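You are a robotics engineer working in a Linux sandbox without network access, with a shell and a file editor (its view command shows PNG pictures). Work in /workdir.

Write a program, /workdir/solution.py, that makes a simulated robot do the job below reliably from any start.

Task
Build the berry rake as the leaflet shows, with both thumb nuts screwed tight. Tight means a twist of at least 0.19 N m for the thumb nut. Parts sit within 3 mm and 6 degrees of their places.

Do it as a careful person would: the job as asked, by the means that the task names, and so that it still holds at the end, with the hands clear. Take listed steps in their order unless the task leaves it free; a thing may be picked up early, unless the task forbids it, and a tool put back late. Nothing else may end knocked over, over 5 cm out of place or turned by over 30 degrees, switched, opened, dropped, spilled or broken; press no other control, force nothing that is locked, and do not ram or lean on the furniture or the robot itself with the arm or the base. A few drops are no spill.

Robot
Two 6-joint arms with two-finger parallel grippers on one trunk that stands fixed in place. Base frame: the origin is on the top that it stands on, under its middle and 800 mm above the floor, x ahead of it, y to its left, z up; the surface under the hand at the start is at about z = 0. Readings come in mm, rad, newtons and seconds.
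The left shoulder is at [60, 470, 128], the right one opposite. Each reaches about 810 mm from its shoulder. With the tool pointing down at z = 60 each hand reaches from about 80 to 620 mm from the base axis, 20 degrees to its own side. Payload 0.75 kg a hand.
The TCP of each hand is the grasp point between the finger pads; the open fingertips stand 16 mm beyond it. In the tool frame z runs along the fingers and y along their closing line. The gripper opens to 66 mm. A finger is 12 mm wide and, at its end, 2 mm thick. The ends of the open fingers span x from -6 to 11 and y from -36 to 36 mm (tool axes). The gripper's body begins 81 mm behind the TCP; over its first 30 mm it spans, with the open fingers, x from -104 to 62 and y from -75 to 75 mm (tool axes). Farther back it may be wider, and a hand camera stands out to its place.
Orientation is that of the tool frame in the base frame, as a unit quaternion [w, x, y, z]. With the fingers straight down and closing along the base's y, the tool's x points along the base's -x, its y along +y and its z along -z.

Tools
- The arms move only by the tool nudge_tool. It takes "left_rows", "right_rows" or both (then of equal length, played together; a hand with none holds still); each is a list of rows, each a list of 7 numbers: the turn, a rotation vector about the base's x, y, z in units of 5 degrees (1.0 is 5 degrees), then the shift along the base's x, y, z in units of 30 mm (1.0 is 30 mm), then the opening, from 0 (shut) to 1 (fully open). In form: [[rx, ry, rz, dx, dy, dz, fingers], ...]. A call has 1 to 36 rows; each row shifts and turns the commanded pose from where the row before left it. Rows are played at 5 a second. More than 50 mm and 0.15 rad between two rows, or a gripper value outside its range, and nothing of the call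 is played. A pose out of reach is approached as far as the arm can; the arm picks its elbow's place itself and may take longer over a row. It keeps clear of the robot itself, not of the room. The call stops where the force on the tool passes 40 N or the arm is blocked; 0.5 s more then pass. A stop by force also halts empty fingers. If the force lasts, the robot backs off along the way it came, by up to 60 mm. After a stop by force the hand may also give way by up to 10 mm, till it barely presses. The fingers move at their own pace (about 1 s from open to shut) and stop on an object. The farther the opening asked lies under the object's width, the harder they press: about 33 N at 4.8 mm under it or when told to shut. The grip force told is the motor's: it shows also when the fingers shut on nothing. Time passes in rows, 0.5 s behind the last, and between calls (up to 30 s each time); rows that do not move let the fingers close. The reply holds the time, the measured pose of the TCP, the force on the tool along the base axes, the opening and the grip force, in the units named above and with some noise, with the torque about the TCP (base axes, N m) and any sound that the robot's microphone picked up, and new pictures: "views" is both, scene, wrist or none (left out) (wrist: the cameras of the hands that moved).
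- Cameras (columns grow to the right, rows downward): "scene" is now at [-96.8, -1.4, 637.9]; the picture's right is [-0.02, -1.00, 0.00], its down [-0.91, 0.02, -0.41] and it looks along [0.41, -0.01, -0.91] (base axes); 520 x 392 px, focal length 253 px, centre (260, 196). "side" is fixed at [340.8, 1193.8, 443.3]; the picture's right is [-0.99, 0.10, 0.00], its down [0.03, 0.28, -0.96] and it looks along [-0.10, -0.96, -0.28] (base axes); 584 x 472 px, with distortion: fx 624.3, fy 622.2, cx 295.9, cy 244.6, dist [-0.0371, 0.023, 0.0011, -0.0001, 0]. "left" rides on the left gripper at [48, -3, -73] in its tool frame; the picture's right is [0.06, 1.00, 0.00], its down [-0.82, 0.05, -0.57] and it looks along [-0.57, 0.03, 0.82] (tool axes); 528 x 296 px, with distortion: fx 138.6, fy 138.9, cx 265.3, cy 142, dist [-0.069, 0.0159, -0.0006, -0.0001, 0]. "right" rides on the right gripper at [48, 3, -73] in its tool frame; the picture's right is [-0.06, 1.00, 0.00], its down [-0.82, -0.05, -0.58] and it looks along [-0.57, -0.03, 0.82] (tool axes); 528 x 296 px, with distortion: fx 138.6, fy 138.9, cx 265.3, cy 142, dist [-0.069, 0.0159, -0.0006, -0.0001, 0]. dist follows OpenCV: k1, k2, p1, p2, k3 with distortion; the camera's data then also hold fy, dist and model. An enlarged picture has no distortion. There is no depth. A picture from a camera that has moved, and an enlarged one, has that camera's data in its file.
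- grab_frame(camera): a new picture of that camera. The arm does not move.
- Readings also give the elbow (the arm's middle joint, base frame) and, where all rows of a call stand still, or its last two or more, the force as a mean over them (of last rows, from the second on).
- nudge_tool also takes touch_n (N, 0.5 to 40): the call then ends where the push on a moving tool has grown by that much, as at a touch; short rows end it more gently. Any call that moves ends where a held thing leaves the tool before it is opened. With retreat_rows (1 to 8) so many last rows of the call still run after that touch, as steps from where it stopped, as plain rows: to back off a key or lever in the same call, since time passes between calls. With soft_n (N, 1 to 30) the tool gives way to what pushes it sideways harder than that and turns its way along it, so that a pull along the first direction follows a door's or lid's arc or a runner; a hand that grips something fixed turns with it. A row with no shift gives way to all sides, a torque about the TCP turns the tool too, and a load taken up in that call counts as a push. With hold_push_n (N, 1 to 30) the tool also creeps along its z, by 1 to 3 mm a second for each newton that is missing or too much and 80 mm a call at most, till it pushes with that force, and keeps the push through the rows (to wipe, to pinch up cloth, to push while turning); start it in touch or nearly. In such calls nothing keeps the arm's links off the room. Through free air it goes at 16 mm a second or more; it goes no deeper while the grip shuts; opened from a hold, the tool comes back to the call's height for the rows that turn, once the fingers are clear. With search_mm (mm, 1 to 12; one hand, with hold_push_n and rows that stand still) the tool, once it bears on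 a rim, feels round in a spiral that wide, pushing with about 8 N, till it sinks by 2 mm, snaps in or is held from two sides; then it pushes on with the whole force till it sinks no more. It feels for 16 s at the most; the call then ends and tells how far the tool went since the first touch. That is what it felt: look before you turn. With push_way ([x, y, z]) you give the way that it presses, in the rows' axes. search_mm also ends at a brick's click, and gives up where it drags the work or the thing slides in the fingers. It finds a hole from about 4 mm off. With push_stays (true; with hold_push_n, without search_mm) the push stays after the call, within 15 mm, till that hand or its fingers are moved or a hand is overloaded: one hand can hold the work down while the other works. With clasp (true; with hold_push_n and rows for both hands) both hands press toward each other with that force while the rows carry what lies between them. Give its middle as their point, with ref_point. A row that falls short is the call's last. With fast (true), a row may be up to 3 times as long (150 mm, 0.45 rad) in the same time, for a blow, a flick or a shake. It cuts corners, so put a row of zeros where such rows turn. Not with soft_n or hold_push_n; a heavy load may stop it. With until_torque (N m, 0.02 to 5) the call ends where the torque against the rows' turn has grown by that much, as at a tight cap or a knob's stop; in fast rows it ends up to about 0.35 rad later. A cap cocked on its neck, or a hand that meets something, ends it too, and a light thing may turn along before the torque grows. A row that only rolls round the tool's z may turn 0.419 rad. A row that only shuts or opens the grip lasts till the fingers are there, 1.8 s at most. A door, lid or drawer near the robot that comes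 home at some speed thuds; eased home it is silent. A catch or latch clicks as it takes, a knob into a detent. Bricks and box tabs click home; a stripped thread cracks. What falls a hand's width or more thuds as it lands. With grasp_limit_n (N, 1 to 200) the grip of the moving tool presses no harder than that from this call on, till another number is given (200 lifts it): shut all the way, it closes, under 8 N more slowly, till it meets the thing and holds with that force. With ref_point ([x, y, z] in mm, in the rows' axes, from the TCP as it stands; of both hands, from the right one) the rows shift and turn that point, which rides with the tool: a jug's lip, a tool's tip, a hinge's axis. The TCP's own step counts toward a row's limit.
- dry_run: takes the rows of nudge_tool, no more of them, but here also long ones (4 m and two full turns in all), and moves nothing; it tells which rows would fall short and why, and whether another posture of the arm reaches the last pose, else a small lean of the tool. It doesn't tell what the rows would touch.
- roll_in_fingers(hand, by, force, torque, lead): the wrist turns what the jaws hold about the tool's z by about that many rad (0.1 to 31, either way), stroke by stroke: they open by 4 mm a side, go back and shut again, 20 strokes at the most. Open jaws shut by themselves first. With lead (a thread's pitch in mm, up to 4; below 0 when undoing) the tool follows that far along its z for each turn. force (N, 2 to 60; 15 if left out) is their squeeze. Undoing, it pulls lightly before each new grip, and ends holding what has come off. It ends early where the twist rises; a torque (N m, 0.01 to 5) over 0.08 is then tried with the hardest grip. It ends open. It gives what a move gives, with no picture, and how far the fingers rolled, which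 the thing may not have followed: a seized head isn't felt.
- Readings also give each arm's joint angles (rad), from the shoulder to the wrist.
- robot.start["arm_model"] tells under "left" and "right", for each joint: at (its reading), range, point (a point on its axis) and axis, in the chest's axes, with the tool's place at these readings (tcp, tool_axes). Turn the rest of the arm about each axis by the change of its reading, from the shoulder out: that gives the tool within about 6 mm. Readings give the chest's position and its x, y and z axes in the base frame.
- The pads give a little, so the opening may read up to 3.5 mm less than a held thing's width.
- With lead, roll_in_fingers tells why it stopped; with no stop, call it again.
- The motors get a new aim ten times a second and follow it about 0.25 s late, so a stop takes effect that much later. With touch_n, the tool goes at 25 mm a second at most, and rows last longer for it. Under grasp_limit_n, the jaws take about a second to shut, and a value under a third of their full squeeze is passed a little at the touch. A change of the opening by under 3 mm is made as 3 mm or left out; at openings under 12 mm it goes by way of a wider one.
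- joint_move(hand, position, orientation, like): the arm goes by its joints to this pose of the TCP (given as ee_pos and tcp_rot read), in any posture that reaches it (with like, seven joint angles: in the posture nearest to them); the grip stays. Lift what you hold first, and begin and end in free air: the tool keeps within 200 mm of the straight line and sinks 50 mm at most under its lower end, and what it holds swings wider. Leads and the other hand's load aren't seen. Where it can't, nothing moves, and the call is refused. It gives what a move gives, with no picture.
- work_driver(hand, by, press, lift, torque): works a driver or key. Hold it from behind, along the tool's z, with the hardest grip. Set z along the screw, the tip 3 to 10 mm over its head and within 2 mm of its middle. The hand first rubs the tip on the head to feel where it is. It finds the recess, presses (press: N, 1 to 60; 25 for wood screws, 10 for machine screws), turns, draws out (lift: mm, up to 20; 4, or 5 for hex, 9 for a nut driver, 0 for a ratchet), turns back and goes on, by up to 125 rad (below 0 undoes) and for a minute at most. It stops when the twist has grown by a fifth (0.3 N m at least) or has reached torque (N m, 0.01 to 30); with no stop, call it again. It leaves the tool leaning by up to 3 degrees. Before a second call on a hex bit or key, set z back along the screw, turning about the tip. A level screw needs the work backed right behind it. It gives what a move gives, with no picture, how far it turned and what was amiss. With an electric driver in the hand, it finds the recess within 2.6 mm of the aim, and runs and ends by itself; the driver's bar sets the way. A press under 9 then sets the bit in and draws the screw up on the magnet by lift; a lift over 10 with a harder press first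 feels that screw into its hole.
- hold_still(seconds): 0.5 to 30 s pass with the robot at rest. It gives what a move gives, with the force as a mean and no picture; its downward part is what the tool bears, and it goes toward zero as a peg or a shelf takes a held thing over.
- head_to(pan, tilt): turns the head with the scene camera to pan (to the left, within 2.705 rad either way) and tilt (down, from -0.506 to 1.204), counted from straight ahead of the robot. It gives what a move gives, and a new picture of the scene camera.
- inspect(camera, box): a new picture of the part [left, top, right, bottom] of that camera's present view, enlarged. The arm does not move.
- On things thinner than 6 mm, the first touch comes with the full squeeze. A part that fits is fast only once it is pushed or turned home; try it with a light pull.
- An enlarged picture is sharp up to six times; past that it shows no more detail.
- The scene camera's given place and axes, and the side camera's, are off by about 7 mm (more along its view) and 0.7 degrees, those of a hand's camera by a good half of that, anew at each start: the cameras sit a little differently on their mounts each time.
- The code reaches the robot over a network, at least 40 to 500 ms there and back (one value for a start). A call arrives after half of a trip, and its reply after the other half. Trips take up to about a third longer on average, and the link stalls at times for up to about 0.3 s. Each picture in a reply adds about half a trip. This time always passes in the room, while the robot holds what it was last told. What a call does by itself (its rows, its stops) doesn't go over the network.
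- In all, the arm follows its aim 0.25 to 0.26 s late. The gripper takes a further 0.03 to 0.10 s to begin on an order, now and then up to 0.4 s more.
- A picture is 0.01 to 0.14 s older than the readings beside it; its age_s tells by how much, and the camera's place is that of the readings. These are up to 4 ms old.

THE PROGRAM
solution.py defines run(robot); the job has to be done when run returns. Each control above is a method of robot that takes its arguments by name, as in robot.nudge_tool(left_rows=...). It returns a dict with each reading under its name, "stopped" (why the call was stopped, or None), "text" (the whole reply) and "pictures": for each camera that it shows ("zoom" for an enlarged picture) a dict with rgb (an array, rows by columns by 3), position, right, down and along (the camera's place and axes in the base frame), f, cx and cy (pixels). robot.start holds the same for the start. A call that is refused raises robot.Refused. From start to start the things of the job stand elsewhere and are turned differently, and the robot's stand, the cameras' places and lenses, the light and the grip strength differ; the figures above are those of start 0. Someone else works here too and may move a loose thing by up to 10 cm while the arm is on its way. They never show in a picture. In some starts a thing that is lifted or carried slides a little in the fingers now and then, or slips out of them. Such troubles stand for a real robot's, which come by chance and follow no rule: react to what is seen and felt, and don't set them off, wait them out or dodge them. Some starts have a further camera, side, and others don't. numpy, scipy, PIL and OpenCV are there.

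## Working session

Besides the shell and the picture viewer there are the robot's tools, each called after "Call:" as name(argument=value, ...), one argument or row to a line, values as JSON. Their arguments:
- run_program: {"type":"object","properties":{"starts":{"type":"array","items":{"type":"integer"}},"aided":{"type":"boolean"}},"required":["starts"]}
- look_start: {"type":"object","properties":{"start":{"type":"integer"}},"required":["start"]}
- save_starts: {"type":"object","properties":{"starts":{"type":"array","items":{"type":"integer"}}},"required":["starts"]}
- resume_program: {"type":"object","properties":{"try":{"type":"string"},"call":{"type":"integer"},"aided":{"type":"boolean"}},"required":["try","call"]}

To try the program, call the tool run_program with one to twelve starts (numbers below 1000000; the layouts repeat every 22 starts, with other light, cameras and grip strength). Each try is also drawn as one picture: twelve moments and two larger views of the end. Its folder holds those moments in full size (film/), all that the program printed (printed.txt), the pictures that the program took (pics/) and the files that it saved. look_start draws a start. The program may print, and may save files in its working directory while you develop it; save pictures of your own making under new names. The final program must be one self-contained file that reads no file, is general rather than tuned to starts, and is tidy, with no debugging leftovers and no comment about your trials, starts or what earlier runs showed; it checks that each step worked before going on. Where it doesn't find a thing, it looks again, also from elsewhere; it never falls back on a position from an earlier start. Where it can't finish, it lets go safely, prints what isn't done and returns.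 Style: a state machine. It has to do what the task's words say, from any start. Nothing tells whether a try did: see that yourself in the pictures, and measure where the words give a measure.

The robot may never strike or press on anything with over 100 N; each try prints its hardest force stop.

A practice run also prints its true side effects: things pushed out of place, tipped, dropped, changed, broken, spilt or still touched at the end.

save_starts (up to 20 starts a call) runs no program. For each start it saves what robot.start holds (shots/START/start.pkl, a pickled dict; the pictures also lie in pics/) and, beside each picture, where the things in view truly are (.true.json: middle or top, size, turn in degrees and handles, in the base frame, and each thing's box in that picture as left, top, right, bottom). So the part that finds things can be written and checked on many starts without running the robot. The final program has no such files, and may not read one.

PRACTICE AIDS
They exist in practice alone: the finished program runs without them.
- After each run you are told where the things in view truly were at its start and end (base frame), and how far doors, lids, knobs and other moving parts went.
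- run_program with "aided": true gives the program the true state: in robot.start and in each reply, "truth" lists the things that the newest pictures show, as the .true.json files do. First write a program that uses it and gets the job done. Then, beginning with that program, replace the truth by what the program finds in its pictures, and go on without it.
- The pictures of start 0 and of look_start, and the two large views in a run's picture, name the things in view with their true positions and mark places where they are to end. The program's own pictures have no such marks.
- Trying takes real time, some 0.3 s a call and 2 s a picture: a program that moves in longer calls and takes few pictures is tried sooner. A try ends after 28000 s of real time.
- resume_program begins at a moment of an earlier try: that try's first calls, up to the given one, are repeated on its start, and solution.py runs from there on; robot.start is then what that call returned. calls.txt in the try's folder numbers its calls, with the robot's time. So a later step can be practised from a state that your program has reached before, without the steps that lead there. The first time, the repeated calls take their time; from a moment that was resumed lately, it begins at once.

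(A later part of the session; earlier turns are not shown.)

```bash
cd /workdir && cat src/10_geom.py src/20_vision.py
```

```text
from collections import namedtuple
from dataclasses import dataclass
from enum import Enum, auto
from itertools import islice, permutations, product

import numpy as np
import cv2
from scipy.spatial import ConvexHull
from scipy.spatial.transform import Rotation


# ---------------------------------------------------------------- poses (4 x 4, mm)

def pose(x=0.0, y=0.0, z=0.0, rx=0.0, ry=0.0, rz=0.0):
    """A pose from a place and turns in degrees about x, then y, then z."""
    T = np.eye(4)
    T[:3, :3] = Rotation.from_euler('xyz', [rx, ry, rz], degrees=True).as_matrix()
    T[:3, 3] = x, y, z
    return T


def frame(R, p):
    T = np.eye(4)
    T[:3, :3], T[:3, 3] = R, p
    return T


def inv(T):
    return frame(T[:3, :3].T, -T[:3, :3].T @ T[:3, 3])


def apply(T, P):
    return np.asarray(P, float) @ T[:3, :3].T + T[:3, 3]


def unit(v):
    v = np.asarray(v, float)
    return v / np.maximum(np.linalg.norm(v, axis=-1, keepdims=True), 1e-12)


def turn_matrix(vector):
    return cv2.Rodrigues(np.asarray(vector, float))[0]


def turn_vector(R):
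    return Rotation.from_matrix(R[:3, :3]).as_rotvec()


def twisted(T, twist, pivot):
    """T turned by twist[:3] (rad) about pivot and then shifted by twist[3:]."""
    R = turn_matrix(twist[:3])
    return frame(R @ T[:3, :3], R @ (T[:3, 3] - pivot) + pivot + twist[3:])


def twist_between(A, B, pivot=None):
    """The twist that takes A to B, about pivot (A's origin if left out)."""
    pivot = A[:3, 3] if pivot is None else pivot
    M = B @ inv(A)
    return np.r_[turn_vector(M), apply(M, pivot) - pivot]


def shifted(T, x=0.0, y=0.0, z=0.0):
    return pose(x, y, z) @ T


def levelled(T, z):
    """T set upright at that height."""
    return pose(T[0, 3], T[1, 3], z, rz=yaw_of(T))


def yaw_of(T):
    return float(np.degrees(np.arctan2(T[1, 0], T[0, 0])))


def tilt_of(T):
    return float(np.degrees(np.arccos(np.clip(T[2, 2], -1, 1))))


def wrap(angle, period=360.0):
    return (angle + period / 2) % period - period / 2


# ---------------------------------------------------------------- shapes

class Solid:
    """A convex solid: its bounding planes and its edges, which count in a fit with that weight."""

    def __init__(self, points, weight=1.0):
        self.points, self.weight = np.asarray(points, float), weight
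        hull = ConvexHull(self.points)
        faces = hull.equations
        self.planes = faces[np.unique(faces.round(4) + 0.0, axis=0, return_index=True)[1]]
        self.edges = []
        for i, (corners, others) in enumerate(zip(hull.simplices, hull.neighbors)):
            for k, j in enumerate(others):
                if j > i and faces[i, :3] @ faces[j, :3] < 0.9999:
                    a, b = self.points[np.delete(corners, k)]
                    self.edges.append((a, b, faces[i, :3], faces[j, :3]))

    def holds(self, P, margin=0.0):
        return (P @ self.planes[:, :3].T + self.planes[:, 3] < margin).all(axis=1)


def box(xs, ys, zs, weight=1.0):
    return Solid([(x, y, z) for x in xs for y in ys for z in zs], weight)


def slab(outline, ys, weight=1.0):
    """An outline in x and z, drawn out along y."""
    return Solid([(x, y, z) for x, z in outline for y in ys], weight)


def lathe(profile, place=None, sides=24, weight=1.0):
    """A turned solid about the z of place, from (radius, height) pairs."""
    angles = np.arange(sides) * 2 * np.pi / sides
    points = [(r * np.cos(a), r * np.sin(a), z) for r, z in profile for a in angles]
    return Solid(points if place is None else apply(place, points), weight)


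def rod(a, b, radius, sides=8, weight=1.0):
    a, b = np.asarray(a, float), np.asarray(b, float)
    turn = Rotation.align_vectors([b - a], [[0, 0, 1]])[0].as_matrix()
    return lathe([(radius, 0), (radius, np.linalg.norm(b - a))], frame(turn, a), sides, weight)


class Shape:
    """Convex solids and the rims of bores, with sample points along all their edges."""

    def __init__(self, solids, bores=(), rough=None, step=2.5):
        self.solids, self.step = list(solids), step
        self.rough = rough or self.solids
        rows = [self._edge_rows(s) for s in self.solids if s.weight]
        rows += [self._rim_rows(*bore) for bore in bores]
        self.rows = np.vstack(rows) if rows else np.zeros((0, 14))
        corners = np.vstack([s.points for s in self.solids])
        self.low, self.high = corners.min(axis=0), corners.max(axis=0)
        self.middle = (self.low + self.high) / 2
        self.corners = np.array([(x, y, z) for x in (0, 1) for y in (0, 1) for z in (0, 1)]) * (self.high - self.low) + self.low
        cloud = np.vstack([corners, self.rows[:, :3]])
        self.cloud = cloud[np.unique(np.round(cloud / 7), axis=0, return_index=True)[1]]

    def _edge_rows(self, solid):
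        """Per sample: point, tangent, both face normals, weighted length, and whether only an outline shows it."""
        rows = []
        for a, b, n1, n2 in solid.edges:
            length = np.linalg.norm(b - a)
            count = max(1, int(round(length / self.step)))
            rest = np.r_[(b - a) / length, n1, n2, solid.weight * length / count, n1 @ n2 > 0.85]
            points = a + np.outer((np.arange(count) + 0.5) / count, b - a)
            rows.append(np.c_[points, np.tile(rest, (count, 1))])
        rows = np.vstack(rows)
        P, n1, n2 = rows[:, :3], rows[:, 6:9], rows[:, 9:12]
        out, across = unit(n1 + n2), unit(n1 - n2)
        covered = np.zeros((3, len(rows)), bool)
        for other in self.solids:
            if other is not solid:
                for k, way in enumerate((out, across, -across)):
                    covered[k] |= other.holds(P + 0.2 * way)
        free = ~covered.any(axis=0)
        crease = covered[0] & (covered[1] ^ covered[2])
        return rows[free | crease]

    @staticmethod
    def _rim_rows(centre, radius, up):
        angles = np.arange(20) * 2 * np.pi / 20
        ring = np.c_[np.cos(angles), np.sin(angles), 0 * angles]
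        normal = np.tile([0.0, 0.0, up], (20, 1))
        return np.c_[centre + radius * ring, np.cross(normal, ring), normal, normal,
                     np.full(20, 2 * radius * 2 * np.pi / 20), np.zeros(20)]

    def distance(self, P, far=30.0):
        """About how far the nearest of the points lies from the shape; below zero inside it."""
        P = P[((P > self.low - far) & (P < self.high + far)).all(axis=1)]
        if not len(P):
            return far
        return min(far, *((P @ s.planes[:, :3].T + s.planes[:, 3]).max(axis=1).min() for s in self.rough))

    def hides(self, P, eye):
        """Which of the points this shape hides from the eye, all in the shape's frame."""
        hidden = np.zeros(len(P), bool)
        near = np.flatnonzero(_pierces(np.r_[np.c_[np.eye(3), -self.high], np.c_[-np.eye(3), self.low]], P, eye, 0.0))
        for solid in self.solids:
            if len(near):
                hit = _pierces(solid.planes, P[near], eye, 0.12)
                hidden[near[hit]] = True
                near = near[~hit]
        return hidden


def _pierces(planes, P, eye, shrink):
    start = P @ planes[:, :3].T + (planes[:, 3] + shrink)
    slope = (planes[:, :3] @ eye + planes[:, 3] + shrink) - start
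    slope[np.abs(slope) < 1e-9] = 1e-9
    t = -start / slope
    enter = np.maximum(np.where(slope < 0, t, 0).max(axis=1), 0)
    return enter < np.minimum(np.where(slope > 0, t, 1).min(axis=1), 1)


# ---------------------------------------------------------------- pictures and model fitting

class View:
    """A picture with its camera; place is the camera's pose in the frame that one works in."""
    BINS = 8

    def __init__(self, picture, place=None):
        self.rgb = np.ascontiguousarray(picture['rgb'][:, :, :3]).astype(np.float32)
        self.height, self.width = self.rgb.shape[:2]
        self.focal = np.array([picture['f'], picture.get('fy', picture['f'])], float)
        self.centre = np.array([picture['cx'], picture['cy']], float) - 0.5
        self.dist = picture.get('dist')
        self.place = camera_pose(picture) if place is None else place
        self._oriented = None

    @property
    def eye(self):
        return self.place[:3, 3]

    def project(self, P):
        Q = (np.asarray(P, float) - self.eye) @ self.place[:3, :3]
        xy = Q[..., :2] / np.maximum(Q[..., 2:], 1e-3)
        if self.dist is not None:
            r2 = np.minimum((xy ** 2).sum(axis=-1, keepdims=True), 6.0)
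            xy = xy * (1 + self.dist[0] * r2 + self.dist[1] * r2 ** 2)
        return xy * self.focal + self.centre

    def ray(self, uv):
        xy = (np.asarray(uv, float) - self.centre) / self.focal
        return np.concatenate([xy, np.ones_like(xy[..., :1])], axis=-1) @ self.place[:3, :3].T

    def on_level(self, uv, z):
        ray = self.ray(uv)
        return self.eye + ray * (z - self.eye[2]) / ray[..., 2:]

    def inside(self, uv, border=3):
        return ((uv >= border) & (uv <= np.array([self.width, self.height]) - 1 - border)).all(axis=-1)

    def holds(self, shape, T):
        return self.inside(self.project(apply(T, shape.cloud))).mean() > 0.9

    def sample(self, uv):
        flat = uv.reshape(len(uv), -1, 2).astype(np.float32)
        colours = cv2.remap(self.rgb, flat, None, cv2.INTER_LINEAR, borderMode=cv2.BORDER_REPLICATE)
        return colours.reshape(uv.shape[:-1] + (3,))

    def scale(self, point):
        """Pixels to the millimetre at a point."""
        return self.focal[0] / np.linalg.norm(point - self.eye)

    def silhouette(self, shape, T, grow=0):
        mask = np.zeros((self.height, self.width), np.uint8)
        for solid in shape.rough:
            P = apply(T, solid.points)
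            if ((P - self.eye) @ self.place[:3, 2]).min() > 5:
                cv2.fillConvexPoly(mask, cv2.convexHull(self.project(P).round().astype(np.int32)), 1)
        return cv2.dilate(mask, np.ones((2 * grow + 1,) * 2)) > 0

    def gradients(self):
        """For each pixel: how clear an edge it lies on, and the direction of that edge's normal."""
        log = np.log(cv2.GaussianBlur(self.rgb, (0, 0), 0.9) + 14)
        gx, gy = (_tinted(cv2.Sobel(log, cv2.CV_32F, a, 1 - a) / 4) for a in (1, 0))
        xx, xy, yy = ((a * b).sum(axis=2) for a, b in ((gx, gx), (gx, gy), (gy, gy)))
        power = np.hypot(xx - yy, 2 * xy)
        return power / (power + 0.10 ** 2), 0.5 * np.arctan2(2 * xy, xx - yy)

    def ribbing(self, spacing):
        """For each pixel: how much of the fine detail over a patch of the table around it repeats at this spacing."""
        period = spacing * self.scale(self.on_level((self.width / 2, self.height / 2), 0))
        ground = self.on_level(np.stack(np.meshgrid(np.arange(self.width), np.arange(self.height)), axis=-1), 12.0)
        grey = np.log(self.rgb.mean(axis=2) + 14)
        grey -= cv2.GaussianBlur(grey, (0, 0), period / 3)

        def around(layer):
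            return cv2.GaussianBlur(np.float32(layer), (0, 0), period)

        phases = (ground @ (np.cos(a), np.sin(a), 0) * 2 * np.pi / spacing for a in np.radians(np.arange(0, 180, 5)))
        power = np.max([sum(around(grey * wave(k * phase)) ** 2 for wave in (np.cos, np.sin) for k in (1, 2))
                        for phase in phases], axis=0)
        patch = cv2.getStructuringElement(cv2.MORPH_ELLIPSE, (int(4.5 * period) | 1,) * 2)
        return cv2.morphologyEx(2 * power / (around(grey ** 2) + 0.012 ** 2), cv2.MORPH_OPEN, patch)

    def likeness(self, material, strictness=1.0):
        """Which pixels look like this material; the steel comb is told by the even spacing of its tines."""
        if material == 'steel':
            ribbing = self.ribbing(TINE_SPACING)
            return ribbing > 0.45 * strictness * ribbing.max()
        r, g, b = np.moveaxis(np.log(cv2.GaussianBlur(self.rgb, (0, 0), 0.8) + 10), 2, 0)
        glare = (self.rgb[:, :, 0] > 240) & (g - b > 0.24 * strictness)
        return {'red': r - np.maximum(g, b) - np.abs(g - b) > 0.5 * strictness,
                'blue': b - np.maximum(r, g) > 0.35 * strictness,
                'wood': (g - b > 0.24 * strictness) & (g - b < 0.6 / strictness) & (np.abs(r - g - 0.14) < 0.19 / strictness),
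                'brass': (g - b > 0.55 * strictness) & (np.abs(r - g - 0.27) < 0.33 / strictness) | glare}[material]

    def oriented(self):
        """Half-size maps of edge strength, one for each direction of the edge's normal."""
        if self._oriented is None:
            strength, angle = self.gradients()
            maps = []
            for k in range(self.BINS):
                layer = (strength * np.cos(angle - k * np.pi / self.BINS) ** 8).astype(np.float32)
                layer = cv2.GaussianBlur(cv2.dilate(layer, np.ones((3, 3))), (0, 0), 1.2)[::2, ::2]
                maps.append(layer - 0.6 * cv2.blur(layer, (15, 15)))
            self._oriented = np.array(maps)
        return self._oriented


def camera_pose(picture):
    axes = np.array([picture['right'], picture['down'], picture['along']], float).T
    return frame(Rotation.from_matrix(axes).as_matrix(), picture['position'])


def _tinted(change):
    """A change of colour with the change of hue stressed, as shadows change mostly brightness."""
    grey = change.mean(axis=-1, keepdims=True)
    return 0.577 * grey + 1.3 * (change - grey)


def spread(tilt, yaw, lateral, height):
    """Standard deviations of a pose in degrees and mm, as a twist."""
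    return np.r_[np.radians([tilt, tilt, yaw]), lateral, lateral, height]


class Outline:
    """The edge samples of a group of shapes that one view shows."""

    def __init__(self, view, group, T, occluders, limit):
        everything = [(shape, T @ place) for shape, place in group] + list(occluders)
        points, tangents, lengths = [], [], []
        for shape, place in group:
            rows, here = shape.rows, T @ place
            sight = unit(apply(inv(here), view.eye) - rows[:, :3])
            f1, f2 = (sight * rows[:, 6:9]).sum(axis=1), (sight * rows[:, 9:12]).sum(axis=1)
            rows = rows[np.where(rows[:, 13] > 0, f1 * f2 < 0, np.maximum(f1, f2) > 0.03)]
            P = apply(here, rows[:, :3])
            keep = view.inside(view.project(P)) & ((P - view.eye) @ view.place[:3, 2] > 15)
            points.append(P[keep])
            tangents.append(rows[keep, 3:6] @ here[:3, :3].T)
            lengths.append(rows[keep, 12])
        P, D, length = np.vstack(points), np.vstack(tangents), np.concatenate(lengths)
        pixels = np.linalg.norm(view.project(P + D * 0.1) - view.project(P), axis=1) * 10 * length
        chance = np.minimum(pixels / 4, 1)
        chance *= min(1.0, 1.5 * limit / max(chance.sum(), 1))
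        keep = (np.arange(len(P)) * 0.6180339887) % 1 < chance
        P, D = P[keep], D[keep]
        for shape, place in everything:
            back = inv(place)
            keep = ~shape.hides(apply(back, P), apply(back, view.eye))
            P, D = P[keep], D[keep]
        self.view, self.P, self.D = view, apply(inv(T), P), D @ T[:3, :3]

    def at(self, T):
        """The samples' places, pixels and picture normals with the group at T."""
        P = apply(T, self.P)
        uv = self.view.project(P)
        along = unit(self.view.project(P + self.D @ T[:3, :3].T * 0.1) - uv)
        return P, uv, np.c_[-along[:, 1], along[:, 0]]

    def slopes(self, P, normal, pivot):
        """How far each sample moves along its normal for a twist about pivot."""
        uv = self.view.project(P)
        g = np.stack([((self.view.project(P + 0.05 * e) - uv) * normal).sum(axis=1) / 0.05 for e in np.eye(3)], axis=1)
        return np.c_[np.cross(P - pivot, g), g]

    def edges(self, uv, normal, reach):
        """Offsets and strengths of the picture's edges along each normal."""
        steps = np.arange(-reach - 3, reach + 4)
        along = np.c_[normal[:, 1], -normal[:, 0]]
        grid = (uv[:, None, None] + steps[None, :, None, None] * normal[:, None, None]
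                + np.array([-2.0, -1, 0, 1, 2])[None, None, :, None] * along[:, None, None])
        profile = self.view.sample(grid).mean(axis=2)
        change = profile[:, 3:-1] - profile[:, 1:-3]
        level = (profile[:, 4:] + profile[:, :-4]) / 2 + 14
        size = np.linalg.norm(change, axis=2)
        before, here, after = size[:, :-2], size[:, 1:-1], size[:, 2:]
        power = (_tinted(change / level)[:, 1:-1] ** 2).sum(axis=2)
        strength = power / (power + 0.09 ** 2) * (0.6 + 0.4 * power / (power + 0.4 ** 2))
        strength *= (here >= before) & (here > after)
        offset = np.clip(0.5 * (before - after) / np.minimum(before - 2 * here + after, -1e-6), -0.5, 0.5)
        return steps[3:-3] + offset, strength


class Fit:
    """A fitted pose, the share of its edges that the pictures bear out, and how sure it is."""

    def __init__(self, T, match=0.0, count=0, evidence=None, merit=-np.inf):
        self.T, self.match, self.count, self.evidence, self.merit = T, match, count, evidence, merit

    def good(self, match=0.4, count=40):
        return self.match >= match and self.count >= count


class Fitter:
    """Fits a rigid group of shapes to views, given a guess and its spread or covariance about a pivot."""

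    def __init__(self, views, group, guess, sigma, occluders=(), pivot=None, axes=None):
        self.views, self.guess, self.occluders = views, guess, occluders
        self.group = [(group, np.eye(4))] if isinstance(group, Shape) else group
        self.pivot = guess[:3, 3] if pivot is None else np.asarray(pivot, float)
        self.root = np.diag(sigma) if np.ndim(sigma) == 1 else np.linalg.cholesky(sigma)
        if axes is not None:
            self.root = np.kron(np.eye(2), axes[:3, :3]) @ self.root
        self.stiffness = np.linalg.inv(self.root @ self.root.T)

    def outlines(self, T, limit):
        found = [Outline(view, self.group, T, self.occluders, limit) for view in self.views]
        return [o for o in found if len(o.P) > 3]

    def refine(self, T, widths=(1.6, 1.1, 0.8, 0.7), limit=700):
        """Pulls the outline onto the nearest edges, with ever less tolerance."""
        result, outlines = Fit(T), []
        for stage, width in enumerate(widths):
            if stage % 3 == 0:
                outlines = self.outlines(T, limit)
            if not outlines:
                return Fit(T)
            J, offsets, strengths = [], [], []
            for outline in outlines:
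                P, uv, normal = outline.at(T)
                offset, strength = outline.edges(uv, normal, int(2.5 * width + 1.5))
                J.append(outline.slopes(P, normal, self.pivot))
                offsets.append(offset)
                strengths.append(strength * outline.view.inside(uv)[:, None])
            J, offsets, strengths = np.vstack(J), np.vstack(offsets), np.vstack(strengths)
            strayed, step = twist_between(self.guess, T, self.pivot), np.zeros(6)
            for _ in range(5):
                pull = strengths * np.exp(-0.5 * ((offsets - (J @ step)[:, None]) / width) ** 2)
                share = pull / (pull.sum(axis=1, keepdims=True) + 0.25)
                gain = 0.15 / width ** 2
                H = gain * (J.T * share.sum(axis=1)) @ J + self.stiffness
                step = np.linalg.solve(H, gain * J.T @ (share * offsets).sum(axis=1) - self.stiffness @ strayed)
            T = twisted(T, step, self.pivot)
            strayed += step
            match = float(pull.max(axis=1).mean())
            merit = match - 0.004 * strayed @ self.stiffness @ strayed
            result = Fit(T, match, len(J), H - self.stiffness, merit)
        return result

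    def guesses(self, tries, keep):
        """The most promising poses with their scores: draws from the spread, each slid over the first view."""
        outline = Outline(self.views[0], self.group, self.guess, self.occluders, 220)
        if len(outline.P) < 10:
            return []
        view, maps = outline.view, outline.view.oriented()
        P, uv, _ = outline.at(self.guess)
        slide = np.array([outline.slopes(P, np.tile(e, (len(P), 1)), self.pivot).mean(axis=0) for e in np.eye(2)]) @ self.root
        solve = np.linalg.pinv(slide)
        reach = int(np.clip(1.5 * np.linalg.norm(slide, axis=1).max(), 3, 60))
        padded = np.pad(maps, ((0, 0), (reach, reach), (reach, reach)))
        moves = 2.0 * np.stack(np.meshgrid(*[np.arange(-reach, reach + 1)] * 2), axis=-1)
        cost = 0.004 * ((moves @ solve.T) ** 2).sum(axis=-1)
        draws = np.random.default_rng(0).normal(size=(tries, 6)) * 1.2
        draws[0] = 0
        found = []
        for draw in draws - draws @ (solve @ slide).T:
            T = twisted(self.guess, self.root @ draw, self.pivot)
            _, uv, normal = outline.at(T)
            ok = view.inside(uv, 1)
            bins = np.round(np.arctan2(normal[ok, 1], normal[ok, 0]) * View.BINS / np.pi).astype(int) % View.BINS
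            score = np.zeros(cost.shape, np.float32)
            for k, (u, v) in zip(bins, np.round(uv[ok] / 2).astype(int)):
                score += padded[k, v:v + 2 * reach + 1, u:u + 2 * reach + 1]
            score = score / len(uv) - cost - 0.002 * draw @ draw
            best = np.unravel_index(score.argmax(), score.shape)
            found.append((score[best], T, uv.mean(axis=0) + moves[best]))
        poses = []
        for score, T, aim in sorted(found, key=lambda f: -f[0])[:keep]:
            for _ in range(2):
                T = twisted(T, self.root @ solve @ (aim - outline.at(T)[1].mean(axis=0)), self.pivot)
            poses.append((score, T))
        return poses

    def rough(self, T):
        return self.refine(T, (5.0, 3.5, 2.4, 1.6, 1.1), 300)

    def search(self, tries=60, keep=6):
        """The best fit anywhere within the spread."""
        starts = [self.guess] + [T for _, T in self.guesses(tries, keep)]
        return self.refine(max(map(self.rough, starts), key=lambda f: f.merit).T)
```

```bash
cd /workdir && cat src/25_parts.py src/30_kinds.py
```

```text
# ---------------------------------------------------------------- the kit (mm)
# Every part has its z up and its x toward the rake's back, as it sits in the finished rake.

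TINE_SPACING = 6.96


def _body():
    solids = [box((-57.5, 57.5), (-76, 76), (0, 10)),
              box((49.3, 57.5), (-60.5, 60.5), (10, 65.8)),
              box((30.5, 49.3), (-60.5, 60.5), (58.8, 65.8))]
    for k in (1, -1):
        solids += [box((-57.5, 48), (55.1 * k, 61.05 * k), (10, 20)),
                   box((-57.5, 48), (69.95 * k, 76 * k), (10, 20)),
                   box((-57.5, -43), (61.05 * k, 69.95 * k), (10, 20)),
                   box((38, 48), (61.05 * k, 69.95 * k), (10, 20)),
                   lathe([(3, 10), (3, 97), (2, 98)], pose(14.5, 50 * k)),
                   lathe([(3, 10), (3, 26.5), (1.8, 28)], pose(-43.5, 35 * k))]
    return Shape(solids)


def _comb(tine_weight):
    bar = box((-10.9, 10.9), (-52.7, 52.7), (0, 14))
    tines = []
    for y in np.arange(-7, 8) * TINE_SPACING:
        tines += [rod((-66.3, y, 4), end, 1.0, 12, tine_weight) for end in ((-10.9, y, 4), (-80.8, y, 10.3))]
    rough = [bar, box((-66, -11), (-50, 50), (3, 5)), slab([(-66, 3), (-66, 5), (-81, 11.3), (-81, 9.3)], (-50, 50))]
    return Shape([bar] + tines, [((0, y, 7 + 7 * k), 3.75, k) for y in (35, -35) for k in (1, -1)], rough)


def _side():
    ys = (-3.95, 3.95)
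    return Shape([slab([(-89.9, 10.2), (-89.9, 20), (-10.2, 56), (5.4, 56), (7.6, 53.8), (7.6, 10.2)], ys),
                  box((7.6, 14.4), ys, (10.2, 47)),
                  slab([(14.4, 10.2), (14.4, 53.8), (16.6, 56), (89.9, 56), (89.9, 10.2)], ys),
                  box((-10, 70), ys, (0, 10.2))])


def _gate():
    return Shape([lathe([(2.75, -69.3), (2.75, 69.3)], pose(rx=90)),
                  lathe([(4.25, -52), (4.25, 52)], pose(rx=90)),
                  box((-1.25, 1.25), (-52, 52), (-30, -2))])


def _handle():
    return Shape([box((-12.9, 12.9), (-62, 62), (0, 6)),
                  lathe([(8, 6), (8, 47)]),
                  lathe([(8, -45), (11, -42), (11, 42), (8, 45)], pose(z=47, ry=90))],
                 [((0, y, 6), 4.0, 1) for y in (50, -50)])


def _board():
    solids = [box((-112.5, 112.5), (-350, 350), (0, 13))]
    for k in (1, -1):
        solids += [box((x + 4.8 * k, x + 11.5 * k), (170.2, 249.8), (13, 29)) for x in (30, 85)]
        solids += [box((-75 + 1.8 * k, -75 + 8.6 * k), (-190, -110), (13, 24)),
                   box((41, 89), (-172 + 33 * k, -172 + 40 * k), (13, 23)),
                   rod((48 + 50 * k, -300, 13), (48 + 50 * k, -300, 22), 2.5, weight=0)]
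    return Shape(solids)


BODY, COMB, SIDE, GATE, HANDLE, BOARD = _body(), _comb(0.08), _side(), _gate(), _handle(), _board()
# The comb's bar is the same either way up; only its tines tell.
TINED_COMB, COMB_OVER = _comb(1.0), pose(z=14, rx=180)
TOP = Shape([box((-29, 29), (-72, 72), (0, 10))], [((15, y, 10), 3.75, 1) for y in (50, -50)])
NUT = Shape([lathe([(13, 5), (13, 16)], pose(rz=15), 12), lathe([(7, 0), (7, 5)], pose(rz=15), 12)],
            [((0, 0, 16), 3.2, 1), ((0, 0, 0), 3.2, -1)], step=1.0)
HOLDERS = Shape(BOARD.solids[1:])
BOARD_TOP = 13.0

# Where the board's holders present their parts, in the board's frame.
BODY_HOME = pose(32.5, 0, 13)
SIDE_HOMES = (pose(30, 240, 13, rz=-90), pose(85, 240, 13, rz=-90))
GATE_HOME = pose(-75, -150, 43)
TOP_HOME = pose(65, -172, 23)
HANDLE_HOME = pose(48, -300, 13, rz=90)

# Where the leaflet puts the parts, in the body's frame.
COMB_SEAT = pose(-43.5, 0, 10)
SIDE_SEATS = {'right': pose(-32.5, -65.5, 10), 'left': pose(-32.5, 65.5, 10)}
GATE_SEAT = pose(-21.5, 0, 59.75)
TOP_SEAT = pose(-0.5, 0, 66)
HANDLE_SEAT = pose(14.5, 0, 76)
NUT_SEATS = {'right': pose(14.5, -50, 82), 'left': pose(14.5, 50, 82)}
SIDE_TONGUE = [(-10, 0, 0), (70, 0, 0)]
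SLOT_DEPTH = 10.0
THREAD_LENGTH, THREAD_PITCH = 5.0, 1.0
NUT_FACET = 30
TIGHT = 0.19


# ---------------------------------------------------------------- the gripper, in the tool frame

def _finger(k, margin=0.0):
    """One finger with its tip at y = 0, as the hand's camera sees it."""
    def level(z, xs, ys):
        return [(x + dx, k * (y + dy), z) for x, dx in zip(xs, (-margin, margin)) for y, dy in zip(ys, (-margin, margin))]
    wedge = level(16 + margin, (-2.5, 7.5), (0, 1.1)) + level(-34, (-24.5, 15.6), (7.3, 30.2))
    root = level(-34, (-18, 20), (4, 19)) + level(-52, (-25, 30), (6, 26)) + level(-75, (-28, 32), (6, 30))
    return Shape([Solid(wedge), Solid(root, weight=0)])


def _lattice(xs, ys, zs, step=13.0):
    axes = [np.linspace(a, b, int(np.ceil(abs(b - a) / step)) + 1) for a, b in (xs, ys, zs)]
    return np.stack(np.meshgrid(*axes), axis=-1).reshape(-1, 3)


FINGERS = {k: _finger(k) for k in (1, -1)}
FINGER_MASKS = {k: _finger(k, 0.7) for k in (1, -1)}
TIP_X, TIP_Z = 2.5, 16.0
FINGER_CLOUD = np.vstack([_lattice((TIP_X - half, TIP_X + half), (0.1 * h, min(1 + 0.47 * h, 26)), (TIP_Z - h,) * 2, 6.0)
                          for h in (0, 3, 7, 12, 18, 24, 30, 37, 45, 55, 65, 78, 90) for half in [min(5 + 0.345 * h, 28)]])
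# The rail, the camera, the housing behind and the wrist, each with the step of its lattice.
PALM_BOXES = ((((-20, 25), (-75, 75), (-81, -108)), 16), (((30, 62), (-12, 12), (-62, -100)), 13),
              (((-112, -56), (-24, 24), (-92, -140)), 25), (((-30, 30), (-30, 30), (-120, -220)), 35))
PALM = Shape([box(*spans, weight=0) for spans, _ in PALM_BOXES])
PALM_CLOUD = np.vstack([_lattice(*spans, step) for spans, step in PALM_BOXES])


def gripper_cloud(opening):
    finger = FINGER_CLOUD + (0, opening / 2, 0)
    return np.vstack([finger, finger * (1, -1, 1), PALM_CLOUD])


def gripper_shapes(tool, opening):
    """The two fingers and the palm, each with its pose."""
    return [(shape, tool @ pose(y=k * opening / 2)) for k, shape in FINGER_MASKS.items()] + [(PALM, tool)]


def grasp(x, y, z, yaw, lean=0.0):
    """The tool's pose with its fingertips at a point, pointing down and leaning about its closing line.

    With yaw 0 the fingers close along y and the hand's camera is on the -x side;
    a lean above 0 moves the wrist to the camera's side.
    """
    return pose(x, y, z, rz=yaw) @ pose(ry=180 - lean) @ pose(-TIP_X, 0, -TIP_Z)


# ---------------------------------------------------------------- how each sort of part is handled

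# Fingertips that reach under a part let it go from a little way up: the gap. The lie is how the part is turned for the pinch.
Pinch = namedtuple('Pinch', 'tool width cost gap lie', defaults=[0.0, np.eye(4)])
LEANS = (0, 15, -15, 30, -30, 42, -42)


def pinches(x, z, width, yaws, leans, cost=0.0, y=0.0, gap=0.0):
    """Ways to hold a part, as tool poses in its frame; a leaning fingertip stays as low as an upright one."""
    return [Pinch(grasp(x, y, z + 4 * abs(np.sin(np.radians(lean))), yaw, lean), width, cost + abs(lean) / 10, gap)
            for yaw in yaws for lean in leans]


def lying(lie, ways):
    """Pinches that are given for a part turned so, in its own frame."""
    return [pinch._replace(tool=inv(lie) @ pinch.tool, lie=lie) for pinch in ways]


def comb_rescues():
    """On its back, the tines leave room only for a corner of the fingertip; on its spine, they pass between the fingers."""
    return [pinch for y in (0, 14, -14)
            for pinch in lying(COMB_OVER, pinches(0, 8.5, 21.8, (90, -90), (42, -42), abs(y) / 12, y))
            + lying(pose(ry=90), pinches(7, -3, 14, (90, -90), LEANS[:5], abs(y) / 12, y))]


def side_rescues():
    """From edge to edge, behind the place where the other hand takes it."""
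    return [pinch for k in (1, -1) for x, y, width in ((36, 28, 56), (50, 28, 56), (63, 28, 56), (80, 33.1, 45.8))
            for pinch in lying(pose(rx=90 * k), pinches(x, -1.5, width, (0, 180), LEANS[:5], x / 20, -k * y))]


def gate_pinches():
    """A gate that lies is put in as it lay, and swings down when it is let go."""
    return [pinch for swing, x, z, width in ((0, 0, -3.5, 8.5), (25, 0, -3.5, 8.5), (50, 0, -2, 8.5), (84, -12.8, -2, 34.1))
            for pinch in lying(pose(ry=swing), pinches(x, z, width, (90, -90), LEANS, swing / 5))]


def nut_pinches():
    """Across two flats of the rim, the deeper the better; an upright tool has the nut on its own axis."""
    return [Pinch(pose(z=z, rz=yaw) @ pose(ry=180 - lean) @ pose(z=depth - TIP_Z), 25.5, cost + abs(lean) / 10)
            for z, depth, cost in ((11, 7.5, 0), (11, 3, 8), (13, 2, 10)) for yaw in (0, 180)
            for lean in (0, 15, -15, 30, -30, 45, -45, 60, -60, 90, -90, 135, -135, 180)]


@dataclass
class Kind:
    shape: Shape
    colours: tuple              # its materials; it is sought by the first
    pinches: list
    marks: list                 # the points that have to meet their counterparts
    entry: float                # height over the seat at which they do
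    play: float                 # how far off they may then be
    rests: list                 # the ways it can lie, as turns about x and y
    turns: tuple = (0,)         # turns about z that leave it the same
    peek: float = 0.0           # how far in front of its seat it is held so as not to hide the studs
    proud: float = 0.0          # height over the seat at which it comes to rest
    spin: float = 0.0           # how far it may be turned about its z without that showing from afar
    rescues: list = ()          # pinches that lift it for the other hand when it has fallen over

    @property
    def material(self):
        return self.colours[0]


KINDS = {
    'comb': Kind(COMB, ('steel',), [p for y in (0, 14, -14, 24, -24) for p in pinches(0, 7, 21.8, (90, -90), LEANS, abs(y) / 12, y)],
                 [(0, 35, 0), (0, -35, 0)], 18, 0.6, [(0, 0), (0, 90)], rescues=comb_rescues()),
    'side': Kind(SIDE, ('red',), [p for x in (2, -6, -14) for p in pinches(x, 42 + min(x + 6, 0) * 0.45, 8, (0, 180), LEANS, (2 - x) / 4)],
                 SIDE_TONGUE, SLOT_DEPTH, 0.4, [(0, 0), (90, 0), (-90, 0)], rescues=side_rescues()),
    'gate': Kind(GATE, ('blue',), gate_pinches(), [(0, 65, 0), (0, -65, 0)], 8, 0.9, [(0, 0), (0, 55), (0, 84)], (0, 180)),
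    'top': Kind(TOP, ('wood',), pinches(0, -4, 58, (90, -90), LEANS, gap=6.0) + pinches(0, 2.5, 58, (90, -90), LEANS, 4.0),
                [(15, 50, 0), (15, -50, 0)], 32, 0.5, [(0, 0)], peek=60),
    'handle': Kind(HANDLE, ('blue', 'red'), pinches(0, 42, 22, (0, 180), LEANS), [(0, 50, 0), (0, -50, 0)], 22, 0.6,
                   [(0, 0), (0, 55), (138, 0)], (0, 180), peek=32,
                   rescues=[p for x in (32, -32) for p in lying(pose(rx=138), pinches(x, -41, 22, (0, 180), LEANS, y=-31.4))]),
    'nut': Kind(NUT, ('brass',), nut_pinches(), [(0, 0, 0)], 16, 0.5,
                [(0, 0), (0, 35), (0, 90), (0, 180)], tuple(range(0, 360, NUT_FACET)), proud=THREAD_LENGTH, spin=10.0),
}


class Part:
    def __init__(self, name, kind):
        self.name, self.kind = name, KINDS[kind]
        self.shape = self.kind.shape
        self.T = None           # where it was last seen
        self.seat = None        # its pose in the body's frame, once it is fitted there
        self.screwed = self.tight = False
        self.leads = []         # where it may have come to lie after it left the fingers

    def loose(self):
        """Whether it is known to lie somewhere outside the rake."""
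        return self.T is not None and self.seat is None

    def middle(self):
        return apply(self.T, self.shape.middle)


class World:
    """The parts board, the rake's body and the parts, in the base frame."""
    MAST = Shape([rod((0, 0, 0), (-45, 0, 640), 32, weight=0), lathe([(50, 0), (50, 25)], weight=0)])

    def __init__(self):
        self.board = self.body = None
        self.other_hand = []    # its shapes, while the hands are near each other
        self.parts = {name: Part(name, name.split()[-1])
                      for name in ('comb', 'near side', 'far side', 'gate', 'top', 'handle', 'first nut', 'second nut')}

    def lay_out(self, board):
        """Expects the parts that have a holder in it."""
        self.board, self.body = board, board @ BODY_HOME
        homes = zip(('near side', 'far side', 'gate', 'top', 'handle'), SIDE_HOMES + (GATE_HOME, TOP_HOME, HANDLE_HOME))
        for name, home in homes:
            self.parts[name].T = board @ home

    def move_body(self, T):
        self.body = T
        for part in self.parts.values():
            if part.seat is not None:
                part.T = T @ part.seat

    def rake(self, without=None):
        """The rake as far as it is built, in the body's frame."""
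        return [(BODY, np.eye(4))] + [(p.shape, p.seat) for p in self.parts.values() if p.seat is not None and p is not without]

    def standing(self, without=None):
        parts = [(p.shape, p.T) for p in self.parts.values() if p.T is not None and p is not without]
        return [(BOARD, self.board), (BODY, self.body)] + parts + self.other_hand

    def on_board(self, point, margin=0.0):
        return bool(BOARD.solids[0].holds(apply(inv(self.board), [(point[0], point[1], 5)]), margin)[0])

    def levels(self, view, uv, radius):
        """The heights at which a thing of that radius, seen at this pixel, may lie: on the board, the table or the rake."""
        found = list({BOARD_TOP * self.on_board(view.on_level(uv, BOARD_TOP + 7), margin) for margin in (radius, -radius)})
        tops = []
        for shape, seat in self.rake():
            T = self.body @ seat
            for solid in shape.rough:
                top = apply(T, solid.points)[:, 2].max()
                if solid.holds(apply(inv(T), [view.on_level(uv, top + 7) - (0, 0, 8)]), 2.0)[0]:
                    tops.append(top)
        return found + sorted(set(np.round(tops)))[-2:]

    def landing(self, part, T):
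        """The pose T, lowered till the part meets something."""
        while self.clearance(apply(T, part.shape.cloud), part) > 2:
            T = shifted(T, z=-2)
        return T

    def in_the_way(self, part, T):
        """Whether a part lying at T is on the ground that the finished rake takes up, or hard by it."""
        x, y, _ = apply(inv(self.body) @ T, part.shape.cloud).T
        return bool(((x > -140) & (x < 60) & (np.abs(y) < 84)).any())

    def in_workspace(self, point):
        x, y, _ = apply(inv(self.board), point)
        return -280 < x < 150 and -400 < y < 520

    def over_ground(self, cloud):
        """How far the points keep over the board and the table."""
        x, y, z = apply(inv(self.board), cloud).T
        return (z - BOARD_TOP * ((np.abs(x) < BOARD.high[0] - 2) & (np.abs(y) < BOARD.high[1] - 2))).min()

    def room(self, cloud, without=None):
        """How far the points keep from the holders, the rake and the parts; below zero where they reach into one."""
        things = [(HOLDERS, self.board)] + self.standing(without)[1:]
        return min(shape.distance(apply(inv(T), cloud)) for shape, T in things)

    def clearance(self, cloud, without=None):
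        """How far the points keep from all that stands here, and from the clutter behind and beside the board."""
        local = apply(inv(self.board), cloud)
        x, y, z = local.T
        clutter = min((127 + 0.6 * z - x).min() / 1.17, np.maximum(y + 385, z - 240).min(), np.maximum(520 - y, z - 120).min())
        return min(z.min(), clutter, BOARD.distance(local), self.MAST.distance(cloud), self.room(cloud, without))
```

```bash
cd /workdir && cat src/40_arm.py
```

```text
# ---------------------------------------------------------------- the arms

class Setback(Exception):
    """A step didn't work; the state machine decides what to try next."""


class Link:
    """The robot with its newest readings."""

    def __init__(self, robot):
        self.robot, self.readings = robot, robot.start

    def call(self, tool, **arguments):
        reply = getattr(self.robot, tool)(**arguments)
        if 'left_ee_pos' in reply:
            self.readings = reply
        return reply

    def enlarge(self, camera, whole, points, most=6.0):
        """An enlarged picture that holds the points; whole is a View with that camera's lens and place."""
        size = np.array([whole.width, whole.height], float)
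        uv = np.clip(whole.project(points), 0, size)
        half = size / 2 * np.clip((np.ptp(uv, axis=0) / size).max(), 1 / most, 1)
        middle = np.clip((uv.min(axis=0) + uv.max(axis=0)) / 2, half, size - half)
        return self.call('inspect', camera=camera, box=np.r_[middle - half, middle + half].round(1).tolist())['pictures']['zoom']


class Arm:
    """One arm. Its poses are true ones: the readings with a calibration learnt from its camera."""
    FULL_OPENING = 66.0
    LONGEST_REACH = 600.0
    BLOCKED = 9.0               # mm by which the aim runs ahead of a tool that has met something
    # Calibration: joint zeros, sag of three joints, shift of the foot, twist of the camera's mount.
    DOUBT = np.r_[np.radians([1.0, 1.5, 1.5, 2.5, 2.5, 3.0, 0.3, 0.3, 0.3]), 9, 9, 1.5, np.radians([0.5] * 3), 3, 3, 7]
    SCATTER = np.radians([0.06, 0.07, 0.07, 0.08, 0.08, 0.1])

    def __init__(self, link, name):
        self.link, self.name = link, name
        start = link.robot.start
        model = start['arm_model'][name]
        chest = frame(np.array(start['chest axes']).T, start['chest position'])
        self.used = [j for j, axis in enumerate(model['axis']) if np.linalg.norm(axis) > 0.5]
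        self.axes = unit(np.array(model['axis'])[self.used] @ chest[:3, :3].T)
        self.points = apply(chest, np.array(model['point'])[self.used])
        self.zero = np.array(model['at'])[self.used]
        self.range = np.array(model['range'])[self.used]
        self.end = chest @ frame(Rotation.from_matrix(np.array(model['tool_axes']).T).as_matrix(), model['tcp'])
        self.shoulder = self.points[1]
        self.side = np.sign(self.shoulder[1])
        self.lens = start['pictures'][name]
        self.given_mount = inv(self.end) @ camera_pose(self.lens)
        self.error, self.covariance = np.zeros(len(self.DOUBT)), np.diag(self.DOUBT ** 2)
        self.sightings = []
        self.slack = np.zeros(6)
        self.order = start[name + '_opening']
        self.held, self.in_hand = None, None
        self.read()
        self.aim = self.chain(self.q)[0]
        if self.aim[2, 2] < -0.999:
            # A hand that hangs about straight down has been told exactly that.
            self.aim = twisted(self.aim, np.r_[np.cross(self.aim[:3, 2], (0, 0, -1)), 0, 0, 0], self.aim[:3, 3])

    # ---- kinematics

    def chain(self, q):
        """The tool's pose, the Jacobian and the joints' places at these angles."""
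        T, axes, points = np.eye(4), [], []
        for axis, point, angle in zip(self.axes, self.points, q - self.zero):
            axes.append(T[:3, :3] @ axis)
            points.append(apply(T, point))
            R = turn_matrix(axis * angle)
            T = T @ frame(R, point - R @ point)
        T, axes, points = T @ self.end, np.array(axes), np.array(points)
        return T, np.r_[axes.T, np.cross(axes, T[:3, 3] - points).T], points

    def true_tool(self, q, error=None):
        error = self.error if error is None else error
        J = self.chain(q)[1]
        sag = np.zeros(6)
        sag[[1, 2, 4]] = error[6:9] * J[5, [1, 2, 4]] / (500, 300, 200)
        return shifted(self.chain(q + error[:6] + sag)[0], *error[9:12])

    def mount(self, error=None):
        error = self.error if error is None else error
        return self.given_mount @ twisted(np.eye(4), error[12:], np.zeros(3))

    def solve(self, T, margin=0.0):
        """The joint angles for a true pose of the tool, or None where it is out of reach."""
        wrist = apply(T, (0, 0, -200)) - self.error[9:12] - self.shoulder
        if not 150 < np.linalg.norm(wrist) < self.LONGEST_REACH - margin or np.hypot(*wrist[:2]) < 70:
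            return None
        q = np.array([np.arctan2(-self.side * wrist[1], wrist[0]), 0.1, 1.6, 0.0, 1.3, 0.0])
        q[5] = wrap(q[5] + turn_vector(T @ inv(self.chain(q)[0])) @ self.chain(q)[1][:3, 5], 2 * np.pi)
        for _ in range(30):
            miss = twist_between(self.true_tool(q), T)
            if np.abs(miss[:3]).max() < 2e-4 and np.abs(miss[3:]).max() < 0.03:
                q[5] = wrap(q[5], 2 * np.pi)
                within = (q > self.range[:, 0] + 0.06).all() and (q < self.range[:, 1] - 0.06).all()
                return q if within and q[4] > 0.25 else None
            step = np.linalg.lstsq(self.chain(q)[1], miss, rcond=None)[0]
            q = q + step * min(1.0, 0.4 / np.abs(step).max())
        return None

    # ---- readings and pictures

    def read(self, given=None):
        """Takes over the newest readings; the tool's pose as read sharpens the rounded joint angles."""
        readings = self.link.readings
        weight = 1 / np.array([3e-4] * 3 + [0.1] * 3)
        if given is None:
            w, x, y, z = readings[self.name + '_tcp_rot']
            given = frame(Rotation.from_quat([x, y, z, w]).as_matrix(), readings[self.name + '_ee_pos'])
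            weight[:3] /= 2.5
        q = np.array(readings[self.name + '_joint angles'])[self.used]
        T, J, _ = self.chain(q)
        A = np.r_[J * weight[:, None], np.eye(6) / 5e-4]
        self.q = q + np.linalg.lstsq(A, np.r_[twist_between(T, given) * weight, np.zeros(6)], rcond=None)[0]
        self.tool = self.true_tool(self.q)
        self.opening = readings[self.name + '_opening']
        self.force = np.array(readings[self.name + '_wrist_force'])

    def view(self, points=None, most=6.0):
        """A picture of these points, or else of all that lies ahead of the fingers."""
        if points is None:
            points = apply(self.tool @ self.mount(), [(x, y, 100) for x in (-95, 95) for y in (-85, 15)])
        picture = self.link.enlarge(self.name, View(self.lens, self.tool @ self.mount()), points, most)
        self.read(camera_pose(picture) @ inv(self.given_mount))
        return View(picture, self.tool @ self.mount())

    def finger_masks(self):
        return gripper_shapes(self.tool, self.opening)[:2]

    def cloud(self, T, opening=None):
        """Points all over the gripper and what it holds, with the tool at T."""
        points = gripper_cloud(max(self.opening, self.order) if opening is None else opening)
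        if self.held is not None:
            points = np.vstack([points, apply(self.in_hand, self.held.shape.cloud)])
        return apply(T, points)

    # ---- calibration

    def _camera(self, q, error):
        """The camera's pose at these joint angles; with none, its pose in the tool frame."""
        return self.mount(error) if q is None else self.true_tool(q, error) @ self.mount(error)

    def _camera_slopes(self, q, pivot):
        here = self._camera(q, self.error)
        return np.array([twist_between(here, self._camera(q, self.error + step), pivot) / step.sum()
                         for step in np.diag(self.DOUBT * 1e-3)]).T

    def doubt(self):
        """The covariance of the camera's pose now, about the TCP."""
        G = self._camera_slopes(self.q, self.tool[:3, 3])
        return G @ self.covariance @ G.T + np.diag(spread(0.25, 0.25, 0.6, 0.6) ** 2)

    def learn(self, q, camera, pivot, evidence):
        """Adds a measured pose of the camera and fits the calibration to all such poses anew."""
        noise = np.linalg.inv(evidence + np.diag(spread(20, 20, 50, 50) ** -2)) + np.diag(spread(0.12, 0.12, 0.3, 0.3) ** 2)
        self.sightings.append([q, camera, pivot, np.linalg.inv(noise), None])
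        for again in range(2):
            H, b = np.diag(self.DOUBT ** -2), -self.error / self.DOUBT ** 2
            for sighting in self.sightings:
                q, camera, pivot, weight, G = sighting
                if G is None or len(self.sightings) < 5:
                    G = sighting[4] = self._camera_slopes(q, pivot)
                miss = twist_between(self._camera(q, self.error), camera, pivot)
                if again:
                    weight = weight / (1 + miss @ weight @ miss / 25)
                H, b = H + G.T @ weight @ G, b + G.T @ weight @ miss
            self.covariance = np.linalg.inv(H)
            self.error = self.error + self.covariance @ b
        self.tool = self.true_tool(self.q)

    def sight_fingers(self):
        """Measures where the camera sits against the open fingertips."""
        tips = [(x, y, z) for x, z in ((14, 24), (-8, -8)) for y in (-50, 50)]
        view = self.view(apply(self.tool, tips))
        view.place = self.mount()
        fingers = [(shape, pose(y=k * self.opening / 2)) for k, shape in FINGERS.items()]
        pivot = np.array([0, 0, TIP_Z])
        G = self._camera_slopes(None, pivot)
        fit = Fitter([view], fingers, np.eye(4), G @ self.covariance @ G.T, pivot=pivot).search(30)
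        if fit.good(0.45, 30):
            self.learn(None, inv(fit.T) @ view.place, pivot, fit.evidence)
        return fit.good(0.45, 30)

    # ---- moving

    def _play(self):
        """Half the band within which friction holds each joint against its motor."""
        reach = abs(self.chain(self.q)[1][5, 1])
        return np.radians([0.28, 0.08 + 0.0012 * reach, 0.33, 0.1, 0.16, 0.26])

    def send(self, poses, rest=1, widest=0.145, **options):
        """Plays the steps between these poses, as the motors count them; returns the last reply."""
        fingers = float(np.clip(self.order / self.FULL_OPENING, 0, 1))
        rows = []
        for step in map(twist_between, poses, poses[1:]):
            count = int(max(np.linalg.norm(step[:3]) / widest, np.linalg.norm(step[3:]) / 48)) + 1
            rows += [step / count] * count
        rows += [np.zeros(6)] * rest
        for row in rows:
            self.aim = twisted(self.aim, row, self.aim[:3, 3])
        rows = [np.r_[np.degrees(row[:3]) / 5, row[3:] / 30, fingers].round(5).tolist() for row in rows]
        for first in range(0, len(rows), 36):
            reply = self.link.call('nudge_tool', **{self.name + '_rows': rows[first:first + 36]}, **options)
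            if reply['stopped']:
                break
        self.read()
        if reply['stopped']:
            self.aim, self.slack = self.chain(self.q)[0], np.zeros(6)
            if not options:
                raise Setback('the %s arm was stopped: %s' % (self.name, reply['stopped']))
        return reply

    def bias(self):
        """How far each joint's aim leads it beyond what friction takes up: its sag, and any push on the tool."""
        T, J, _ = self.chain(self.q)
        return np.linalg.lstsq(J, twist_between(T, self.aim), rcond=None)[0] - self.slack * self._play()

    def relax(self, bias):
        """Takes back the push that has built up since the bias was this; friction keeps the arm where it is."""
        self.slack = np.zeros(6)
        self.send([self.aim, self.chain(self.q + bias)[0]])

    def drive(self, path, chosen=None, eagerness=0.8, **options):
        """Follows a list of joint angles; each joint's aim leads it by what friction holds back."""
        before, play = self.q, self._play()
        start = command = before + self.slack * play
        poses, last, slack = [self.chain(start)[0]], before, self.slack
        for q in path:
            moving = np.abs(q - last) > np.radians(0.05) if chosen is None else chosen
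            going = np.sign(q - last)
            lead = np.where(going * slack > eagerness, slack, eagerness * going)
            slack = np.where(moving, lead, slack if chosen is None else 0.6 * slack)
            command, last = q + slack * play, q
            poses.append(self.chain(command)[0])
        reply = self.send(poses, **options)
        went = self.q - before
        self.slack = np.clip((command - self.q) / play, -1, 1)
        self.slack = np.where((np.abs(went) > np.radians(0.12)) & (went * slack > 0), np.sign(went), self.slack)
        if reply['stopped']:
            self.slack = np.zeros(6)
        return reply

    def line(self, A, B, pace=25.0):
        """Joint angles that take the TCP straight from A to B, or None."""
        qa = self.q if A is None else self.solve(A)
        A = self.tool if A is None else A
        qb = self.solve(B)
        if qa is None or qb is None:
            return None
        count = int(np.ceil(max(np.linalg.norm(B[:3, 3] - A[:3, 3]) / pace, np.abs(qb - qa).max() * 200 / pace,
                                np.linalg.norm(turn_vector(B @ inv(A))) * 220 / pace, 0.5)))
        path = []
        for share in np.arange(1, count) / count:
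            q = qa + share * (qb - qa)
            aim = frame(self.true_tool(q)[:3, :3], A[:3, 3] + share * (B[:3, 3] - A[:3, 3]))
            for _ in range(4):
                step = np.linalg.lstsq(self.chain(q)[1], twist_between(self.true_tool(q), aim), rcond=None)[0]
                q = q + step * min(1.0, 0.3 / max(np.abs(step).max(), 1e-9))
            path.append(q)
        return path + [qb]

    def move(self, goal, pace=20.0, **options):
        path = None if goal is None else self.line(None, goal, pace)
        if path is None:
            raise Setback('out of reach')
        return self.drive(path, **options)

    def misses(self, goal, points, within):
        """The matrix that turns a twist of the tool into the points' moves, in units of their tolerance."""
        levers = apply(self.tool, points) - self.tool[:3, 3]
        return np.vstack([np.c_[np.cross(lever, np.eye(3)), np.eye(3)] / np.array(within)[:, None] for lever in levers])

    def trim(self, goal, points, within):
        """One small step toward the goal, by those joints whose scatter is worth it; False where none is."""
        A = np.vstack([self.misses(goal, points, within) / np.sqrt(len(points)), np.c_[np.eye(3) * 50, np.zeros((3, 3))]])
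        miss, AJ = A @ twist_between(self.tool, goal), A @ self.chain(self.q)[1]
        scatter = (np.linalg.norm(AJ, axis=0) * self.SCATTER) ** 2
        best = (miss @ miss, np.zeros(6, bool), np.zeros(6))
        for code in range(1, 64):
            chosen, step = (code >> np.arange(6)) & 1 > 0, np.zeros(6)
            step[chosen] = np.linalg.lstsq(AJ[:, chosen], miss, rcond=None)[0]
            cost = ((AJ @ step - miss) ** 2).sum() + 0.5 * scatter[chosen].sum()
            if cost < best[0]:
                best = (cost, chosen, step)
        if best[1].any():
            self.drive([self.q + best[2]], best[1], 0.7)
        return bool(best[1].any())

    def settle(self, goal, within, points=((TIP_X, 0, TIP_Z),), tries=12):
        """Brings points of the tool frame to their places, within so many mm along x, y and z, against the joints' friction."""
        miss = twist_between(self.tool, goal)
        if np.linalg.norm(miss[3:]) > 6 or np.linalg.norm(miss[:3]) > 0.05:
            self.move(goal, 10.0)
        free = self.bias()
        for attempt in range(tries):
            miss = twist_between(self.tool, goal)
            leeway = 1 + max(0, attempt - 5) / 10
            if np.abs(self.misses(goal, points, within) @ miss).max() < leeway and np.linalg.norm(miss[:3]) < 0.02 * leeway:
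                return True
            if not self.trim(goal, points, within):
                break
            if np.linalg.norm(self.chain(self.q)[1][3:] @ (self.bias() - free)) > self.BLOCKED:
                self.relax(free)
                break
        return False

    def roll(self, angle, pace, **options):
        """Turns the wrist alone, by so many degrees a row; returns why it was stopped, if it was."""
        self.slack[5] = np.sign(angle)
        return self.send([self.aim, self.aim @ pose(rz=angle)], 0, np.radians(pace), **options)['stopped']

    def roll_freely(self, angle):
        """Turns the empty hand; a wobble of its axis tells that the aim is reckoned askew, which is put right."""
        aim, before = self.aim, self.chain(self.q)[0]
        self.roll(angle, 20.0)
        if abs(angle) > 40:
            x, y, _ = (self.chain(self.q)[0] - before)[:3, 2] @ aim[:3, :3]
            skew = 0.5 * complex(x, y) / (np.exp(1j * np.radians(angle)) - 1)
            self.aim = self.aim @ frame(turn_matrix((-skew.imag, skew.real, 0)), np.zeros(3))

    def grip(self, opening, **options):
        """Sets the fingers and waits for them; returns the opening reached."""
        self.order = float(np.clip(opening, 0, self.FULL_OPENING))
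        self.send([], rest=2, **options)
        return self.opening
```

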